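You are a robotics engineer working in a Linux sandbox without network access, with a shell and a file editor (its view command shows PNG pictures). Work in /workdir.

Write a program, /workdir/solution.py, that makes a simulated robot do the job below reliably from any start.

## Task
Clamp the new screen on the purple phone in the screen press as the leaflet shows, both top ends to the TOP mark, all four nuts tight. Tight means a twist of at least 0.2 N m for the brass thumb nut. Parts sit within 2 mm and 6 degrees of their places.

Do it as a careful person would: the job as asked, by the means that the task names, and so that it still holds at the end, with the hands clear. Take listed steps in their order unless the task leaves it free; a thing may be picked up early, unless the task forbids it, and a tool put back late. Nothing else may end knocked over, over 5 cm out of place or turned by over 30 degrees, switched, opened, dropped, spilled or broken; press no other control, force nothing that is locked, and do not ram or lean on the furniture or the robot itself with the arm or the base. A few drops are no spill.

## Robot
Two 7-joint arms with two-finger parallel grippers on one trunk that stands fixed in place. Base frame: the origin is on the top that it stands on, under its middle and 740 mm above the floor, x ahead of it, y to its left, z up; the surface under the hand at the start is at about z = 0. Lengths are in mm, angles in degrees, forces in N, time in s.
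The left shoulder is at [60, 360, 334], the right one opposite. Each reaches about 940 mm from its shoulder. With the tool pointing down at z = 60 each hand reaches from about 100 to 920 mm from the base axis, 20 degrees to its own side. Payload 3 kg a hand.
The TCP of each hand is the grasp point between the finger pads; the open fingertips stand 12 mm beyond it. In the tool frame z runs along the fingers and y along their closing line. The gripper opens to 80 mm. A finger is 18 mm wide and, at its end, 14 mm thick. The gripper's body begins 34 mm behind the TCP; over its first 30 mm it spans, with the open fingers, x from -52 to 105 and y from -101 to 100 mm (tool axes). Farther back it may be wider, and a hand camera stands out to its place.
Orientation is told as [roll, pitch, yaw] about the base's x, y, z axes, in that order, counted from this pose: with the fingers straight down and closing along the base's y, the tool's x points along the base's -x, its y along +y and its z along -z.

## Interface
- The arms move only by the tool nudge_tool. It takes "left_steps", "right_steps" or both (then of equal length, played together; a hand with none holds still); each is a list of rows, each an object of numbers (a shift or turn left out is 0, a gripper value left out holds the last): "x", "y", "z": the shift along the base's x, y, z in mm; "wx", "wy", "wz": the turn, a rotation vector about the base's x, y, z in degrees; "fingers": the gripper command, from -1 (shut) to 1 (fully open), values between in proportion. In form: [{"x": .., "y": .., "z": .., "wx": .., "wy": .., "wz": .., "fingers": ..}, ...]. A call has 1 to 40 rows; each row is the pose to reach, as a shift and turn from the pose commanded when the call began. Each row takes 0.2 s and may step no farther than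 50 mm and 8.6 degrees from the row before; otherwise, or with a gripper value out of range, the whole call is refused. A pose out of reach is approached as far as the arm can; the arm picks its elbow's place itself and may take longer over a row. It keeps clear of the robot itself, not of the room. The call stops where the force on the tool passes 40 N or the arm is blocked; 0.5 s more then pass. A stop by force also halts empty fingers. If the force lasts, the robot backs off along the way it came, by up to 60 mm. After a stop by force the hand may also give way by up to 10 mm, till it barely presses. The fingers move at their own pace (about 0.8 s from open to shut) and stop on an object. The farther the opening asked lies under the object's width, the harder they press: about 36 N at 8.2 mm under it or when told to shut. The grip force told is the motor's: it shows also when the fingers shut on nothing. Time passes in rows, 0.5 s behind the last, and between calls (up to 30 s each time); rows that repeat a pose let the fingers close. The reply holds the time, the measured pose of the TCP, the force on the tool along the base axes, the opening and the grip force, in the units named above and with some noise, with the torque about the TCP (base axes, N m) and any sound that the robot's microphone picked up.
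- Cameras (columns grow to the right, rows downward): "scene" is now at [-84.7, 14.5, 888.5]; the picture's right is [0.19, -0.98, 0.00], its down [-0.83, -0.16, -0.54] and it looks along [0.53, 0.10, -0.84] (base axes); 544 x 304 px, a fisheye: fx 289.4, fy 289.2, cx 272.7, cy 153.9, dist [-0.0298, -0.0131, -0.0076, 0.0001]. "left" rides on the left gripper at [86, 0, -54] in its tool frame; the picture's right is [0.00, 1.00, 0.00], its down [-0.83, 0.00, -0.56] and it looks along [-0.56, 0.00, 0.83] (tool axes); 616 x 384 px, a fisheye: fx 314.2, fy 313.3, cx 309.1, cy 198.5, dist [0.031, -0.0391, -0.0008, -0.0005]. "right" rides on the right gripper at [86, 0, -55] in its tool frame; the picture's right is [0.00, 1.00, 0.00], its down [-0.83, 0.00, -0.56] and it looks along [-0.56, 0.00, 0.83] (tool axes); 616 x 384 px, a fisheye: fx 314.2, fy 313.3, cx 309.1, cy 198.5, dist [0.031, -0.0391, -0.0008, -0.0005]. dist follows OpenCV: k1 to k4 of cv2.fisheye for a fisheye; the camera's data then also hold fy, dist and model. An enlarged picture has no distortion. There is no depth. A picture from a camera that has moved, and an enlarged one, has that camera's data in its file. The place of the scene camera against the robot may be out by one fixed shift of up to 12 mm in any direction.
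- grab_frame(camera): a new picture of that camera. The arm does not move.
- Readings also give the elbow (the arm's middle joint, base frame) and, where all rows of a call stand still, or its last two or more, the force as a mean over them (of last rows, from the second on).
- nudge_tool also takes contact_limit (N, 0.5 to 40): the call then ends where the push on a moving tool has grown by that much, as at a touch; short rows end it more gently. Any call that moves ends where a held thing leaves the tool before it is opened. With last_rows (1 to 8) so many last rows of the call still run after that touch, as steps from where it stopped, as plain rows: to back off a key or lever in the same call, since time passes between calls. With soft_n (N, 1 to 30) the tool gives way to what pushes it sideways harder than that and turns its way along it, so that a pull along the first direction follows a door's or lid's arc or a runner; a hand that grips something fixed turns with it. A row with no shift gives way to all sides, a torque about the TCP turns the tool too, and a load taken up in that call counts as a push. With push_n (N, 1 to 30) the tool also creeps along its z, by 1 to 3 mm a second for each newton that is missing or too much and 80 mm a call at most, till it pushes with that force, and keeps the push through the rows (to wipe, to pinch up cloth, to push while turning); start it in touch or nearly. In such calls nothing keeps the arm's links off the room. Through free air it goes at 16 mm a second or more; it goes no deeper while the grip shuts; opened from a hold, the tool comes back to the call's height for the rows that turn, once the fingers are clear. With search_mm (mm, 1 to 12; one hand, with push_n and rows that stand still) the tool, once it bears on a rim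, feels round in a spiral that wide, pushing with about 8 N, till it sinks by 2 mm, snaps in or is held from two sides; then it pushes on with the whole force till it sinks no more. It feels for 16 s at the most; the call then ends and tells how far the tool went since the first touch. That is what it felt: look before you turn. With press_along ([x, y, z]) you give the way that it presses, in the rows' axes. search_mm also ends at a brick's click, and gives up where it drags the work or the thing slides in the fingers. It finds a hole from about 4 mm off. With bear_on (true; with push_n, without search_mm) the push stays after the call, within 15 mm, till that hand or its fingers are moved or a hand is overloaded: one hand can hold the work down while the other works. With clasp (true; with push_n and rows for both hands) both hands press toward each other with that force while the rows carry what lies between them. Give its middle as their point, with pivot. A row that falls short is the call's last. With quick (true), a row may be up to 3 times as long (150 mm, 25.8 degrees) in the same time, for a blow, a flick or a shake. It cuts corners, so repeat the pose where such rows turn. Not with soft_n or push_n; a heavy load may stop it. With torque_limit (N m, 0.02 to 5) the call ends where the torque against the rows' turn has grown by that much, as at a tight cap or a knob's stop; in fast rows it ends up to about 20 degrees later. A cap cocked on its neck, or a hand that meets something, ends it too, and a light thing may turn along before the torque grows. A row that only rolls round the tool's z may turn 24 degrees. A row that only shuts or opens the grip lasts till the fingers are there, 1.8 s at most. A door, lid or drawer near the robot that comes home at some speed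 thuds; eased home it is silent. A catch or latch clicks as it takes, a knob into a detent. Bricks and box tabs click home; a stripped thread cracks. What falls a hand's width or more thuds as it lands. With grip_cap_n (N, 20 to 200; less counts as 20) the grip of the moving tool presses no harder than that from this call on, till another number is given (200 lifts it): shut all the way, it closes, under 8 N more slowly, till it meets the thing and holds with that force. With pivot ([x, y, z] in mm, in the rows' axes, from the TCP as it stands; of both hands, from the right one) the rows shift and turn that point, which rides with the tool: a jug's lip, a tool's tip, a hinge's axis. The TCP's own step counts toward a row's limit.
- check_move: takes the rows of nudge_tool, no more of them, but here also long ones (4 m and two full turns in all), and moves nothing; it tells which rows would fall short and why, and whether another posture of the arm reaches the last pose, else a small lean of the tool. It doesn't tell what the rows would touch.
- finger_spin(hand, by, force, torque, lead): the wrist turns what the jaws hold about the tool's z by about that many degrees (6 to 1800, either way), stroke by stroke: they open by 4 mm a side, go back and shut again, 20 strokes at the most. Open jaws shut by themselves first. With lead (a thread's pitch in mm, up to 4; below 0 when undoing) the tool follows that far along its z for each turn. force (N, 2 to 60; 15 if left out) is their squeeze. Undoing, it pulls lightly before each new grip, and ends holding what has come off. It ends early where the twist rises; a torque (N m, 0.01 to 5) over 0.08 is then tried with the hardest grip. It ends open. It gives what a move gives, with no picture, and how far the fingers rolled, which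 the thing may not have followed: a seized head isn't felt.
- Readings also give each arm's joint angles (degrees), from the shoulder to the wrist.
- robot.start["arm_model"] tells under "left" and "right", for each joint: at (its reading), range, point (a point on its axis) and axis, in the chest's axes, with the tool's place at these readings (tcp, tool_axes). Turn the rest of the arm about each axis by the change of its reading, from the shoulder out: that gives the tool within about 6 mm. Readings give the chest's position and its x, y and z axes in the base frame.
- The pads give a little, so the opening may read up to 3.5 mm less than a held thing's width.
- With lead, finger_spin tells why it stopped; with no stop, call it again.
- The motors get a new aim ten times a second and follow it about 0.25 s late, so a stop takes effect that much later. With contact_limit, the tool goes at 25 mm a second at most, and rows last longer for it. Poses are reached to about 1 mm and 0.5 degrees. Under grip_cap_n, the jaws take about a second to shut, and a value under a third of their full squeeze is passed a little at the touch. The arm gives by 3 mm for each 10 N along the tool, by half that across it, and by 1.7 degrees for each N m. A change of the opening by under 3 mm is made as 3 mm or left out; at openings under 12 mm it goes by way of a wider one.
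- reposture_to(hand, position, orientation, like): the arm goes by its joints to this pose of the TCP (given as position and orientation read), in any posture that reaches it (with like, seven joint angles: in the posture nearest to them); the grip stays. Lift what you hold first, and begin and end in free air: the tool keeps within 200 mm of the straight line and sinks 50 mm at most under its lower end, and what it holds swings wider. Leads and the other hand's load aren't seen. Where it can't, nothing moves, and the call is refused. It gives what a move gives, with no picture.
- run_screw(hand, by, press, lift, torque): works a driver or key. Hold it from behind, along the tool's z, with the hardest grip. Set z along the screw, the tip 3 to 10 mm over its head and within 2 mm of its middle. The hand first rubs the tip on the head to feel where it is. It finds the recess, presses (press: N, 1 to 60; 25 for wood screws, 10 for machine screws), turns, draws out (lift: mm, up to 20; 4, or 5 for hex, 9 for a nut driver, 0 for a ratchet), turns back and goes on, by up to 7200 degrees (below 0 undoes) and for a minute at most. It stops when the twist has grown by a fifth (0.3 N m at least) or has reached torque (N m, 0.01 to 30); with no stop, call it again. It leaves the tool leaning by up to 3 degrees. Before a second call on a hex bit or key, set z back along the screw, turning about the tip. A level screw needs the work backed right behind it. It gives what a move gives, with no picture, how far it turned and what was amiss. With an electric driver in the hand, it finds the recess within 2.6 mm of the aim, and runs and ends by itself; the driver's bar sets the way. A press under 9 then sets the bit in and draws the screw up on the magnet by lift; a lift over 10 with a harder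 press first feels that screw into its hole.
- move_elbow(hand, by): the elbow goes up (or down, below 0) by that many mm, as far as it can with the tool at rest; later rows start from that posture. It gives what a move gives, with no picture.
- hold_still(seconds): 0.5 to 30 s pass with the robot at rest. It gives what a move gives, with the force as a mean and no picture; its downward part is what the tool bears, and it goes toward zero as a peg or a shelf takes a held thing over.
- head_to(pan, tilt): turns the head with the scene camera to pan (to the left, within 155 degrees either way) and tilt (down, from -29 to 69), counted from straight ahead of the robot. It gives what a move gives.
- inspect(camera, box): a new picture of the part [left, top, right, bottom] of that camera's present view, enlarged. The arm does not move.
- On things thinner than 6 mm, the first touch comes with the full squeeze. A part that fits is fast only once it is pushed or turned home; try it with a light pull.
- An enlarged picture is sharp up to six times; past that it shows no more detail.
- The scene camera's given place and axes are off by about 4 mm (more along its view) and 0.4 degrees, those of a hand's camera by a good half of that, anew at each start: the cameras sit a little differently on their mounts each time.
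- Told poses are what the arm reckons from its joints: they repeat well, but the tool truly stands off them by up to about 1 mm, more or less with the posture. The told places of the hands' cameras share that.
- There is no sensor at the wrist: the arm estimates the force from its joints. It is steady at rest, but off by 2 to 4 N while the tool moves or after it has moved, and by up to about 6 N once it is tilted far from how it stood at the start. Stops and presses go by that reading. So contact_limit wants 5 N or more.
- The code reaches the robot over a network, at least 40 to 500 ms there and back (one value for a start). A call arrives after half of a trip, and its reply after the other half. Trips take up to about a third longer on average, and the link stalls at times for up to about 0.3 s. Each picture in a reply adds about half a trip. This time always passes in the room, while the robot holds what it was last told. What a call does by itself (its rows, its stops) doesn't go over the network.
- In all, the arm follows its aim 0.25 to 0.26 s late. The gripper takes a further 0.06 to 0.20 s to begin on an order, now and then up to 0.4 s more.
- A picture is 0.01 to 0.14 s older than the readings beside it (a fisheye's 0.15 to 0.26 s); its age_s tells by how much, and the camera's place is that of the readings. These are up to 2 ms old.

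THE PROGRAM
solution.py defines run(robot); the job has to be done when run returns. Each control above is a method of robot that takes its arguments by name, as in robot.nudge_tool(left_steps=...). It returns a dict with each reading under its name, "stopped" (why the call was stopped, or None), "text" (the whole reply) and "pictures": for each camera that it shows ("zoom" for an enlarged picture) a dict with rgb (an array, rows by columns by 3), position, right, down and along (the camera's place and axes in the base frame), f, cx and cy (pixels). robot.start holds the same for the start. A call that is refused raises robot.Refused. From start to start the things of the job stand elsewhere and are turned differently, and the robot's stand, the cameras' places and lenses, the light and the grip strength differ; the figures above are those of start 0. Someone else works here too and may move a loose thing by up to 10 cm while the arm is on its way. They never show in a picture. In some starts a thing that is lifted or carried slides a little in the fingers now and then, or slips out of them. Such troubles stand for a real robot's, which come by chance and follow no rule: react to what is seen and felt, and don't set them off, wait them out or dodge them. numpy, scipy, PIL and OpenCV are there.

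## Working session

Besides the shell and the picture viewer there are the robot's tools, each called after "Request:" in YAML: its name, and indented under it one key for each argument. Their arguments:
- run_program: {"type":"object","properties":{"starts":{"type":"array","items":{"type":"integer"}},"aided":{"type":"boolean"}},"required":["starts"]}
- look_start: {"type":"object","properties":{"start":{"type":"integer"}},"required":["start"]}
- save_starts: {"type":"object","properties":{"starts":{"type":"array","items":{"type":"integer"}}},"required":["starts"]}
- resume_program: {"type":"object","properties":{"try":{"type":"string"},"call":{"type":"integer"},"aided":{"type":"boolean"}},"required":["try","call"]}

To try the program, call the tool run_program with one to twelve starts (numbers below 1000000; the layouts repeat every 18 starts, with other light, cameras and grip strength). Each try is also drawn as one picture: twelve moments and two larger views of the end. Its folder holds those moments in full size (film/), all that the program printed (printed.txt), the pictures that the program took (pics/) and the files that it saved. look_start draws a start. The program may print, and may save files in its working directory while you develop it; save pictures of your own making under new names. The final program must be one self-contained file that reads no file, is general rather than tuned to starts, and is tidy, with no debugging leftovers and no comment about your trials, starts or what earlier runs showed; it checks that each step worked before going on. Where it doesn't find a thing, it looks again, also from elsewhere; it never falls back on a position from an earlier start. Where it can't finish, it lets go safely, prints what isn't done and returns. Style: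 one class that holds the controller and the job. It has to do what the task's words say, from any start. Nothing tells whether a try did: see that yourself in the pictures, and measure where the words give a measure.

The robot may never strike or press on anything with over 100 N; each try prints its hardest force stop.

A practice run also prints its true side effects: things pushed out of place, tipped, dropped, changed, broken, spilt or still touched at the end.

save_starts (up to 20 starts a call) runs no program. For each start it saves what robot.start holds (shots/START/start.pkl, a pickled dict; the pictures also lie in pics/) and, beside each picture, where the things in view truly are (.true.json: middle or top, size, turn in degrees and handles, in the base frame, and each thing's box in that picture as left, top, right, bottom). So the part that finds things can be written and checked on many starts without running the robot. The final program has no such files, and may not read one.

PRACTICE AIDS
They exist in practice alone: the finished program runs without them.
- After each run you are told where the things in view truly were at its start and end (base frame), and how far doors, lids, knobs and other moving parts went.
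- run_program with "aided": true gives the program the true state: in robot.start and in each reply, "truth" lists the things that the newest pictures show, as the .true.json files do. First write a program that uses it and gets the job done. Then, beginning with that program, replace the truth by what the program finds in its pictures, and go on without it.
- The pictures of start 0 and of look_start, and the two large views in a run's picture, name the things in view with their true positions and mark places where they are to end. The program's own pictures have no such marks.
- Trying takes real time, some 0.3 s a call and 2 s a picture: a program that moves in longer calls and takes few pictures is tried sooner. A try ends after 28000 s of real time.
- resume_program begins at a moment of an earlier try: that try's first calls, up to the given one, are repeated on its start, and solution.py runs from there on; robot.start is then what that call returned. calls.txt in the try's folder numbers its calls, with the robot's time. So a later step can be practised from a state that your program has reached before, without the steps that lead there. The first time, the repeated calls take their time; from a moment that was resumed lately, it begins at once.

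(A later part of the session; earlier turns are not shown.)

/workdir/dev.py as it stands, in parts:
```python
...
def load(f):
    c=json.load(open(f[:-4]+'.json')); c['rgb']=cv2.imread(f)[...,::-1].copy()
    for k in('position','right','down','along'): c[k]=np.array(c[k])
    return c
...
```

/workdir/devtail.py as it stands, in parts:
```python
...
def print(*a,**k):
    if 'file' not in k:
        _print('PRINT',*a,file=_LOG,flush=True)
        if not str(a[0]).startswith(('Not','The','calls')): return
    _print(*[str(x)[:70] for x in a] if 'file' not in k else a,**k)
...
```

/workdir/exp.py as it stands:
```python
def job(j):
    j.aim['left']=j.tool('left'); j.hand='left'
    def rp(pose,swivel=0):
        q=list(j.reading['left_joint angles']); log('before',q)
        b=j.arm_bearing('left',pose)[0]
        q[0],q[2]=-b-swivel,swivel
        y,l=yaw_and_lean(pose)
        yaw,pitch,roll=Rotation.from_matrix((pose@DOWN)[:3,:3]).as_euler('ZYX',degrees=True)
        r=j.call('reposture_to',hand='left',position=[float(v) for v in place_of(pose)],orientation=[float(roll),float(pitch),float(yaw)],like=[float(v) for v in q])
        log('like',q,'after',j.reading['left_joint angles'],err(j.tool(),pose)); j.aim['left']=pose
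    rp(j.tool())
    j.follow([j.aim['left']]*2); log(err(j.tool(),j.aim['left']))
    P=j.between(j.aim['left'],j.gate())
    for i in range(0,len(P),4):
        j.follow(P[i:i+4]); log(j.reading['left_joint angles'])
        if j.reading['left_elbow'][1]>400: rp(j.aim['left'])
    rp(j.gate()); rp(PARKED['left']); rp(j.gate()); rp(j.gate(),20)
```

```bash
cd /workdir && cut -c1-330 runs/021_start13/log.txt; python - <<'E'
import pickle
s=pickle.load(open('/workdir/shots/0/start.pkl','rb'))
for h in('left','right'): print(h,{k:v for k,v in s['arm_model'][h].items()})
E
```

```text
before [-87.5, 15.7, 119.6, 148.7, -21.1, 40.9, -23.0]
   #1 t1350 reposture_to l {'hand': 'left', 'position': [417.4, 120.5, 203.9], 'orientation': [0.2000000000000003, -0.2000000000000003, -72.2], 'like': [33.84990976582069, 15.7, 0.0, 148.7, -21.1, 40.9, -23.0]} p[417.2, 120.6, 203.9] o[0.2, -0.1, -72.3] F[3.3, 0.1, -2.7] w80.0 g0 el[90, 338, 659] q7=-39 q4=149
like [33.84990976582069, 15.7, 0, 148.7, -21.1, 40.9, -23.0] after [32.2, -8.2, 1.7, 149.4, 0.2, 38.5, -38.6] d[-0.2  0.1  0. ] r[ 0.1   0.03 -0.1 ]
   #2 t1351 nudge_tool l  p[417.3, 120.6, 203.9] o[0.2, -0.1, -72.3] F[3.3, 0.1, -2.8] w80.0 g0 el[90, 338, 659] q7=-39 q4=149
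d[-0.1  0.1  0. ] r[ 0.1   0.03 -0.1 ]
   #3 t1353 nudge_tool l  p[434.6, 216.6, 230.3] o[0.0, 0.0, -43.0] F[0.2, 1.6, -2.2] w80.0 g0 el[52, 367, 660] q7=-21 q4=153
[23.0, -16.4, -2.1, 153.1, -0.9, 43.3, -21.4]
   #4 t1354 nudge_tool l  p[451.2, 312.3, 256.5] o[-0.2, -0.2, -14.5] F[0.3, 0.1, -0.4] w80.0 g0 el[27, 376, 659] q7=-6 q4=153
[12.5, -20.9, -5.7, 152.8, -2.4, 47.9, -5.7]
   #5 t1356 nudge_tool l  p[460.0, 360.9, 269.9] o[-0.2, -0.2, -0.1] F[0.3, 2.5, -3.5] w80.0 g0 el[23, 375, 658] q7=2 q4=151
[7.1, -21.3, -7.3, 150.8, -3.2, 50.1, 2.3]
before [7.1, -21.3, -7.3, 150.8, -3.2, 50.1, 2.3]
   #6 t1357 reposture_to l {'hand': 'left', 'position': [460.0, 360.0, 270.0], 'orientation': [0.0, -1.2722218725854067e-14, 0.0], 'like': [-0.0, -21.3, 0.0, 150.8, -3.2, 50.1, 2.3]} p[460.0, 360.1, 270.0] o[-0.1, -0.2, -0.3] F[0.8, 2.7, -4.0] w80.0 g0 el[23, 364, 659] q7=0 q4=151
like [-0.0, -21.3, 0, 150.8, -3.2, 50.1, 2.3] after [1.9, -21.1, -1.9, 150.8, -0.8, 50.1, 0.3] d[0.  0.1 0. ] r[-0.1 -0.2 -0.3]
before [1.9, -21.1, -1.9, 150.8, -0.8, 50.1, 0.3]
   #7 t1359 reposture_to l {'hand': 'left', 'position': [370.0, 365.0, 630.0], 'orientation': [0.0, -1.2722218725854067e-14, 0.0], 'like': [-0.9243434763783037, -21.1, 0.0, 150.8, -0.8, 50.1, 0.3]} p[369.3, 365.2, 630.4] o[-0.1, -0.1, 0.2] F[0.3, 2.7, -2.9] w80.0 g0 el[-58, 360, 639] q7=-0 q4=108
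like [-0.9243434763783037, -21.1, 0, 150.8, -0.8, 50.1, 0.3] after [-0.1, -35.8, -0.5, 107.5, -0.2, 108.1, -0.4] d[-0.7  0.2  0.4] r[-0.1 -0.1  0.2]
before [-0.1, -35.8, -0.5, 107.5, -0.2, 108.1, -0.4]
   #8 t1362 reposture_to l {'hand': 'left', 'position': [460.0, 360.0, 270.0], 'orientation': [0.0, -1.2722218725854067e-14, 0.0], 'like': [-0.0, -35.8, 0.0, 107.5, -0.2, 108.1, -0.4]} p[460.7, 359.4, 270.4] o[0.3, 0.1, 0.1] F[1.8, 2.8, -0.6] w80.0 g0 el[30, 466, 641] q7=18 q4=150
like [-0.0, -35.8, 0, 107.5, -0.2, 108.1, -0.4] after [43.5, -28.0, -43.0, 149.6, -23.6, 54.2, 18.5] d[ 0.7 -0.6  0.4] r[0.3 0.1 0.1]
before [43.5, -28.0, -43.0, 149.6, -23.6, 54.2, 18.5]
   #9 t1364 reposture_to l {'hand': 'left', 'position': [460.0, 360.0, 270.0], 'orientation': [0.0, -1.2722218725854067e-14, 0.0], 'like': [-20.0, -28.0, 20.0, 149.6, -23.6, 54.2, 18.5]} p[460.3, 359.9, 270.4] o[-0.1, -0.3, 0.0] F[2.4, 2.1, -1.9] w80.0 g0 el[23, 355, 658] q7=-1 q4=151
like [-20.0, -28.0, 20, 149.6, -23.6, 54.2, 18.5] after [-2.4, -21.2, 2.3, 150.9, 1.3, 50.0, -1.0] d[ 0.3 -0.1  0.4] r[-0.1 -0.3 -0. ]
PRINT calls {'calls': 9, 'pics': 0} cpu 2 real 27
left {'at': [32.86, 11.83, 3.73, 116.78, -0.97, 51.37, 37.16], 'range': [[-164.0, 164.0], [-99.0, 99.0], [-164.0, 164.0], [6.0, 174.0], [-164.0, 164.0], [-33.0, 179.0], [-209.0, 119.0]], 'point': [[60.0, 360.0, 0.0], [60.0, 360.0, 0.0], [114.4, 324.9, 309.3], [179.2, 276.6, 292.4], [460.4, 65.5, 117.5], [460.4, 65.5, 117.5], [530.6, 12.3, 10.6]], 'axis': [[0.0, 0.0, -1.0], [0.5426, 0.84, 0.0], [-0.1722, 0.1112, -0.9788], [0.595, 0.8036, -0.0134], [-0.6233, 0.4718, 0.6236], [0.6035, 0.7974, -0.0001], [-0.0007, 0.0007, 1.0]], 'slides': [False, False, False, False, False, False, False], 'tcp': [530.7, 12.3, -89.4], 'tool_axes': [[-1.0, -0.0008, -0.0007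], [-0.0008, 1.0, -0.0007], [0.0007, -0.0007, -1.0]]}
right {'at': [-0.47, -20.29, 1.42, 148.31, 0.53, 51.99, 0.44], 'range': [[-164.0, 164.0], [-99.0, 99.0], [-164.0, 164.0], [6.0, 174.0], [-164.0, 164.0], [-33.0, 179.0], [-209.0, 119.0]], 'point': [[60.0, -360.0, 0.0], [60.0, -360.0, 0.0], [-49.6, -359.1, 296.4], [27.8, -357.7, 325.0], [381.1, -353.8, 153.5], [381.1, -353.8, 153.5], [469.1, -353.1, 46.5]], 'axis': [[0.0, 0.0, 1.0], [0.0082, 1.0, 0.0], [-0.3468, 0.0028, 0.938], [-0.0151, 0.9999, -0.0086], [0.7877, 0.0066, -0.616], [-0.0094, 1.0, -0.0013], [-0.0002, -0.0013, -1.0]], 'slides': [False, False, False, False, False, False, False], 'tcp': [469.0, -353.3, -53.5], 'tool_axes': [[-1.0, -0.0018, 0.0002], [-0.0018, 1.0, -0.0013], [-0.0002, -0.0013, -1.0]]}
```

```bash
cd /workdir && sed -n '136,192p' runs/020_start16/log.txt | cut -c1-210 | grep -v "inspect"; sed -n '526,540p' runs/020_start0/log.txt | cut -c1-200
```

```text
  fit sight_again pad 0.92 d[0.03 0.21 0.  ] r[ 0.01  0.   -0.01]
   #79 t107 nudge_tool r {'contact_limit': 8} p[442.6, 270.0, 17.4] o[0.0, 0.1, 92.7] F[0.5, -1.5, 1.8] w56.9 g0 el[272, -125, 415] q7=-21 q4=73
FELT d[-0.21  0.12  0.1 ] r[-0.1  -0.   -0.07]
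   #80 t109 nudge_tool r {'grip_cap_n': 22} p[442.7, 270.0, 17.5] o[0.0, 0.1, 92.7] F[0.8, -1.4, 1.5] w47.9 g23 el[272, -125, 415] q7=-21 q4=73
   #81 t110 nudge_tool r  p[442.6, 270.1, 59.6] o[-0.1, -0.1, 92.7] F[-0.6, -0.9, 0.0] w21.4 g0 el[269, -133, 442] q7=-21 q4=76 STOP stopped in row 6 (right hand): the held thing left the tool; the commanded po
PRINT a move was stopped in row 6 (right hand): the held thing left the tool; the commanded pose is now the measured one
===== recover call 81
   #82 t112 nudge_tool r  p[442.8, 270.0, 59.6] o[-0.1, 0.0, 92.7] F[-0.5, -0.8, 0.4] w28.3 g0 el[269, -133, 442] q7=-21 q4=76
   #84 t114 nudge_tool r  p[442.7, 269.7, 124.9] o[-0.1, -0.1, 92.7] F[0.2, -0.7, -1.3] w28.3 g0 el[261, -145, 476] q7=-22 q4=77
   #86 t116 nudge_tool r  p[442.3, 270.2, 157.6] o[0.0, 0.1, 90.1] F[-2.1, -0.3, -1.7] w79.6 g0 el[255, -150, 490] q7=-20 q4=77
STOCK 1.3s 
     pad [442.08 270.03   8.  ] yaw 91.5 tilt 0.0 0.97 TRUE [442.0, 270.0, 8.0] yaw -88.0 tilt 0 
     sleeve [423.35 171.96  14.  ] yaw 43.7 tilt 0.0 0.98 TRUE [424.0, 172.0, 14.0] yaw 174.0 tilt 0
   #89 t119 nudge_tool r  p[442.1, 269.8, 127.9] o[-0.1, 0.1, 90.1] F[0.5, -1.6, 0.8] w79.6 g0 el[259, -145, 478] q7=-20 q4=78
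STOCK 0.6s 
     pad [442.08 270.22   8.  ] yaw 91.5 tilt 0.0 1.08 TRUE [442.0, 270.0, 8.0] yaw -88.0 tilt 0
PLAN True pad direct right cost 1.07 pick [442.08 270.22  17.3 ] yaw 91.5 lean [0. 0.] put [312.66  35.13  40.8 ] yaw 89.7 lean [ 0. -0.]
   #94 t121 nudge_tool r  p[442.1, 270.5, 49.1] o[0.0, 0.1, 91.6] F[-0.6, -1.3, 0.2] w56.7 g0 el[268, -130, 436] q7=-20 q4=75
  fit sight_again pad 0.49 d[ 0.    0.28 -0.56] r[-0.04 -0.14 -0.  ]
  fit sight_again pad 0.01 d[-0.01  0.4   0.03] r[ 0. -0.  0.]
PRINT the pad has moved
===== recover call 95
   #97 t124 nudge_tool r  p[441.9, 269.8, 125.1] o[0.0, 0.1, 91.6] F[-0.2, -0.8, -0.5] w56.7 g0 el[259, -144, 477] q7=-21 q4=77
   #99 t126 nudge_tool r  p[442.0, 270.1, 128.3] o[0.0, 0.1, 89.9] F[0.7, 1.3, -0.4] w79.6 g0 el[258, -144, 479] q7=-20 q4=77
STOCK 1.2s 
     pad [412.71 264.03   8.  ] yaw 89.6 tilt 0.0 1.07 TRUE [413.0, 264.0, 8.0] yaw -90.0 tilt 0
   #102 t129 nudge_tool r  p[442.4, 270.0, 198.5] o[0.0, 0.1, 89.9] F[-0.4, 1.4, 0.0] w79.6 g0 el[248, -155, 505] q7=-21 q4=76
STOCK 1.0s 
     pad [412.78 264.29   8.  ] yaw 89.5 tilt 0.0 1.02 TRUE [413.0, 264.0, 8.0] yaw -90.0 tilt 0 
     sleeve [423.33 172.17  14.  ] yaw 39.3 tilt 0.0 0.95 TRUE [424.0, 172.0, 14.0] yaw 174.0 tilt 0
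PRINT the pad is not where it was
===== recover call 103
   #105 t131 nudge_tool r  p[442.3, 270.0, 203.1] o[0.0, 0.1, 89.9] F[-1.0, -0.2, 1.1] w79.6 g0 el[247, -156, 507] q7=-21 q4=76
   #107 t135 nudge_tool r  p[412.6, 264.3, 127.6] o[0.2, -0.2, 15.0] F[0.8, 0.3, 0.9] w79.6 g0 el[223, -135, 506] q7=52 q4=85
STOCK 0.5s 
     pad [412.78 263.89   8.  ] yaw 89.8 tilt 0.0 0.98 TRUE [413.0, 264.0, 8.0] yaw -90.0 tilt 0 
     sleeve [423.98 171.79  14.  ] yaw -28.0 tilt 0.0 1.02 TRUE [424.0, 172.0, 14.0] yaw 174.0 tilt 0
PRINT there is no way to take the pad
===== recover call 108
   #110 t138 nudge_tool r  p[412.6, 264.2, 132.8] o[0.1, -0.2, 15.0] F[0.4, -1.1, 0.1] w79.6 g0 el[222, -136, 508] q7=52 q4=85
   #112 t140 nudge_tool r  p[412.8, 264.3, 127.9] o[-0.3, -0.1, 15.0] F[0.6, -1.6, 0.4] w79.6 g0 el[223, -134, 505] q7=52 q4=85
STOCK 0.6s 
     pad [412.48 263.88   8.  ] yaw 89.8 tilt 0.0 0.99 TRUE [413.0, 264.0, 8.0] yaw -90.0 tilt 0 
     sleeve [423.62 171.86  14.  ] yaw -31.4 tilt 0.0 1.01 TRUE [424.0, 172.0, 14.0] yaw 174.0 tilt 0
PRINT there is no way to take the pad
===== recover call 113
   #115 t143 nudge_tool r  p[412.8, 264.5, 133.1] o[-0.3, -0.1, 15.0] F[-1.1, -1.9, 0.3] w79.6 g0 el[222, -135, 507] q7=52 q4=85
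   #117 t146 nudge_tool r  p[412.4, 264.1, 127.8] o[0.1, 0.2, 15.0] F[-1.5, -0.5, 0.2] w79.6 g0 el[223, -135, 505] q7=52 q4=85
STOCK 0.6s 
   #362 t449 nudge_tool l {'contact_limit': 8} p[266.7, -323.3, 21.1] o[0.1, -11.9, -165.3] F[0.3, 0.9, 2.6] w27.1 g0 el[62, 44, 416] q7=-123 q4=78
FELT d[-0.3   0.24  0.07] r[-0.07 -0.12 -0.11]
   #363 t450 nudge_tool l {'grip_cap_n': 200} p[266.7, -323.3, 21.1] o[0.1, -11.9, -165.3] F[0.4, 1.2, 2.8] w17.6 g36 el[62, 44, 416] q7=-123 q4=78
   #364 t452 nudge_tool l  p[267.3, -323.5, 59.6] o[0.1, -11.9, -165.3] F[-0.2, 1.2, -0.8] w17.6 g36 el[69, 53, 446] q7=-121 q4=81
   #366 t456 nudge_tool l  p[363.1, 24.2, 82.6] o[0.3, -11.9, -180.0] F[0.0, 0.9, 1.1] w17.6 g36 el[93, 169, 597] q7=-167 q4=138
   #367 inspect {'camera': 'left', 'box': [115, 0, 499, 384]}
   #368 inspect {'camera': 'left', 'box': [219, 208, 395, 384]}
  fit sight_in_hand washer 0.40 d[-0.04 -0.57  0.25] r[ 0.01 -0.03 -0.03]
PRINT the washer is not to be seen in the fingers
===== recover call 368
   #370 t459 nudge_tool l  p[363.3, 24.0, 125.1] o[0.3, -11.9, -180.0] F[-0.3, 1.2, -1.6] w17.6 g36 el[90, 206, 620] q7=-161 q4=139
PLAN True washer staging left cost 3.04 pick [ 266.7 -323.3   21.1] yaw -165.3 lean [-3.12 11.48] put [ 282.29 -164.83   14.1 ] yaw 179.9 lean [-0.07 11.9 ]
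   #373 t462 nudge_tool l  p[282.3, -164.9, 28.2] o[-0.1, -12.0, 179.7] F[0.0, 0.8, 0.5] w17.6 g36 el[56, 88, 515] q7=-151 q4=113
   #374 t465 nudge_tool l {'contact_limit': 6} p[282.4, -165.1, 16.8] o[-0.1, -12.0, 179.7] F[-0.2, 1.6, 1.7] w17.6 g36 el[61, 85, 510] q7=-151 q4=113 STOP stopped in row 10 (left hand): F changed by 
FELT d[ 0.11 -0.27  3.7 ] r[ 0.2   0.1  -0.21]
```

```bash
cd /workdir && : > exp.py && wc -l *.py | tail -50 && cat geo.py
```

```text
     1 _res.py
    41 ba.py
    52 ba2.py
    76 base.py
     6 build.py
    14 dev.py
    96 devtail.py
    12 dv.py
    38 e1.py
     0 exp.py
   158 geo.py
   955 job.py
    47 main.py
     4 mk.py
    15 montage.py
     8 pv.py
     8 rep.py
  1678 solution.py
    15 st.py
    13 stats.py
    14 summ.py
    28 t1.py
    21 t10.py
    16 t11.py
    23 t12.py
    18 t13.py
    20 t14.py
    20 t15.py
     8 t15b.py
    24 t15c.py
    18 t2.py
    17 t20.py
     7 t21.py
    15 t22.py
    17 t23.py
    25 t24.py
    16 t25.py
    29 t3.py
    20 t4.py
    13 t5.py
    28 t6.py
    11 t7.py
    11 t8.py
    25 t9.py
    22 tri.py
   443 vis.py
  4146 total
"""Clamps a new screen on the phone in the screen press, in the order of the leaflet.

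Lengths are in mm and angles in degrees. A pose is a 4x4 matrix. A solid is a prism with rounded
corners: (pose, half sizes, corner radius). A part's own frame lies at its middle, x along its length
(toward its top end) and z up. The press's frame lies on the middle of its bed, x toward the TOP mark.
"""
import contextlib
import functools
import heapq
import itertools
from types import SimpleNamespace

import cv2
import numpy as np
from scipy.optimize import least_squares
from scipy.spatial.transform import Rotation

# ---------------------------------------------------------------------------------------- dimensions

# Length, width, height and corner radius.
SIZE = {'phone': (132, 64, 8, 9), 'screen': (132, 64, 2, 9), 'pad': (116, 50, 10, 4), 'bar': (128, 22, 10, 0),
        'sleeve': (14, 14, 22, 7), 'washer': (20, 20, 3, 10), 'nut': (26, 26, 15, 13)}
BORE = {'sleeve': 3.5, 'washer': 3.3, 'nut': 3.3, 'bar': 3.5}
# The middle and the half sizes of the phone's battery, board and chip, and of the screen's label.
MARKINGS = {'phone': [((-11.7, 0), 35, 25), ((43, 0), 14, 25), ((43, -9), 8, 11)], 'screen': [((48, 0), 7, 15)]}
ROUND = ('sleeve', 'washer', 'nut')
NUT_HEAD, THREAD_RUN, PITCH, TORQUE = 10, 6.3, 1, 0.3
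MAT_TOP, BED_TOP, PLATE_TOP, GUIDE_TOP, STUD_TOP = 3, 16.5, -1.5, 12, 43
STUDS = ((38, 52), (-38, -52), (38, -52), (-38, 52))
PEGS, PEG_TOP = [(x, 122) for x in (-90, -30, 30, 90)] + [(x, 107) for x in (145, 197, 249, 301)], 12
LEAFLET_WIDTH, LEAFLET_SLOPE = 420, 57

# ------------------------------------------------------------------------------------------ geometry

UP = np.array([0., 0., 1.])


def shift(x=0., y=0., z=0.):
    pose = np.eye(4)
    pose[:3, 3] = x, y, z
    return pose


def turn(x=0., y=0., z=0.):
    """The pose of a rotation vector."""
    pose = np.eye(4)
    pose[:3, :3] = cv2.Rodrigues(np.radians([float(x), float(y), float(z)]))[0]
    return pose


def inverse(pose):
    result = np.eye(4)
    result[:3, :3] = pose[:3, :3].T
    result[:3, 3] = -pose[:3, 3] @ pose[:3, :3]
    return result


def apply(pose, points):
    return np.asarray(points, float) @ pose[:3, :3].T + pose[:3, 3]


def place_of(pose):
    return pose[:3, 3].copy()


def moved(pose, by=(0, 0, 0), rotation=(0, 0, 0)):
    """The pose shifted, and turned about its own origin, along the axes of the outer frame."""
    result = turn(*rotation) @ pose
    result[:3, 3] = pose[:3, 3] + by
    return result


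def rotation_between(start, end):
    return Rotation.from_matrix(end[:3, :3] @ start[:3, :3].T).as_rotvec(degrees=True)


def unit(vectors):
    vectors = np.asarray(vectors, float)
    return vectors / np.maximum(np.linalg.norm(vectors, axis=-1, keepdims=True), 1e-9)


def angle(a, b):
    return float(np.degrees(np.arccos(np.clip(unit(a) @ unit(b), -1, 1))))


def heading(vector):
    return float(np.degrees(np.arctan2(vector[1], vector[0])))


def wrap(degrees):
    return (degrees + 180) % 360 - 180


def box(xs, ys, zs, radius=0, pose=np.eye(4)):
    """The solid that spans three ranges in the frame of pose."""
    ranges = np.array([xs, ys, zs], float)
    return pose @ shift(*ranges.mean(1)), np.abs(ranges[:, 1] - ranges[:, 0]) / 2, radius


def part_solid(kind, pose):
    return pose, np.array(SIZE[kind][:3]) / 2, SIZE[kind][3]


def distance(solid, points):
    """Signed distance of points from a solid."""
    pose, half, radius = solid
    over = np.abs((points - pose[:3, 3]) @ pose[:3, :3]) - half
    x, y, z = over[..., 0] + radius, over[..., 1] + radius, over[..., 2]
    side = np.hypot(np.maximum(x, 0), np.maximum(y, 0)) + np.minimum(np.maximum(x, y), 0) - radius
    return np.hypot(np.maximum(side, 0), np.maximum(z, 0)) + np.minimum(np.maximum(side, z), 0)


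def hidden(points, eye, solids):
    """Which points a solid hides from the eye."""
    sight = points[:, None] + unit(eye - points)[:, None] * np.r_[2:30:1.5, 30:130:3][:, None]
    result = np.zeros(len(points), bool)
    for solid in solids:
        result |= (distance(solid, sight) < 0).any(1)
    return result


def height_span(kind, pose):
    """The lowest and the highest z of a part."""
    half, along = np.array(SIZE[kind][:3]) / 2, np.abs(pose[2, :3])
    reach = half[0] * np.hypot(*along[:2]) + half[2] * along[2] if kind in ROUND else half @ along
    return pose[2, 3] - reach, pose[2, 3] + reach


def press_solids(pose):
    solids = [box((-95, 95), (-67.5, 67.5), (-BED_TOP, 0), 5, pose)]
    for x, y in STUDS:
        i, j = np.sign(x), np.sign(y)
        solids += [box((x - 3, x + 3), (y - 3, y + 3), (0, STUD_TOP), 3, pose),
                   box((66.3 * i, 71.3 * i), (20.5 * j, 37.3 * j), (0, GUIDE_TOP), 0, pose),
                   box((54.5 * i, 71.3 * i), (32.3 * j, 37.3 * j), (0, GUIDE_TOP), 0, pose)]
    return solids


def mat_solid(press):
    return box((-335, 335), (-100, 178), (-BED_TOP, MAT_TOP - BED_TOP), 5, press)


def peg_solids(press):
    return [box((x - 3, x + 3), (y - 3, y + 3), (-BED_TOP, PEG_TOP - BED_TOP), 3, press) for x, y in PEGS]


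def leaflet_solid(pose):
    return box((0, 8), (-LEAFLET_WIDTH / 2, LEAFLET_WIDTH / 2), (0, 315), 0, pose @ turn(y=90 - LEAFLET_SLOPE))


def levelled(pose):
    return shift(*pose[:3, 3]) @ turn(z=heading(pose[:3, 0]))


# The foot and the bracket of the post that carries the head, and the feet of the arms; then what stands on them.
ROBOT_FEET = [box((-52, 52), (-52, 52), (0, 55), 52), box((-95, 78), (-33, 33), (75, 125)),
              *[box((-95, 150), (y - 110, y + 110), (0, 50), 50) for y in (-360, 360)]]
ROBOT_UPRIGHTS = [box((-95, 35), (-38, 38), (0, 700)), *[box((-20, 140), (y - 80, y + 80), (0, 420), 80) for y in (-360, 360)]]
```

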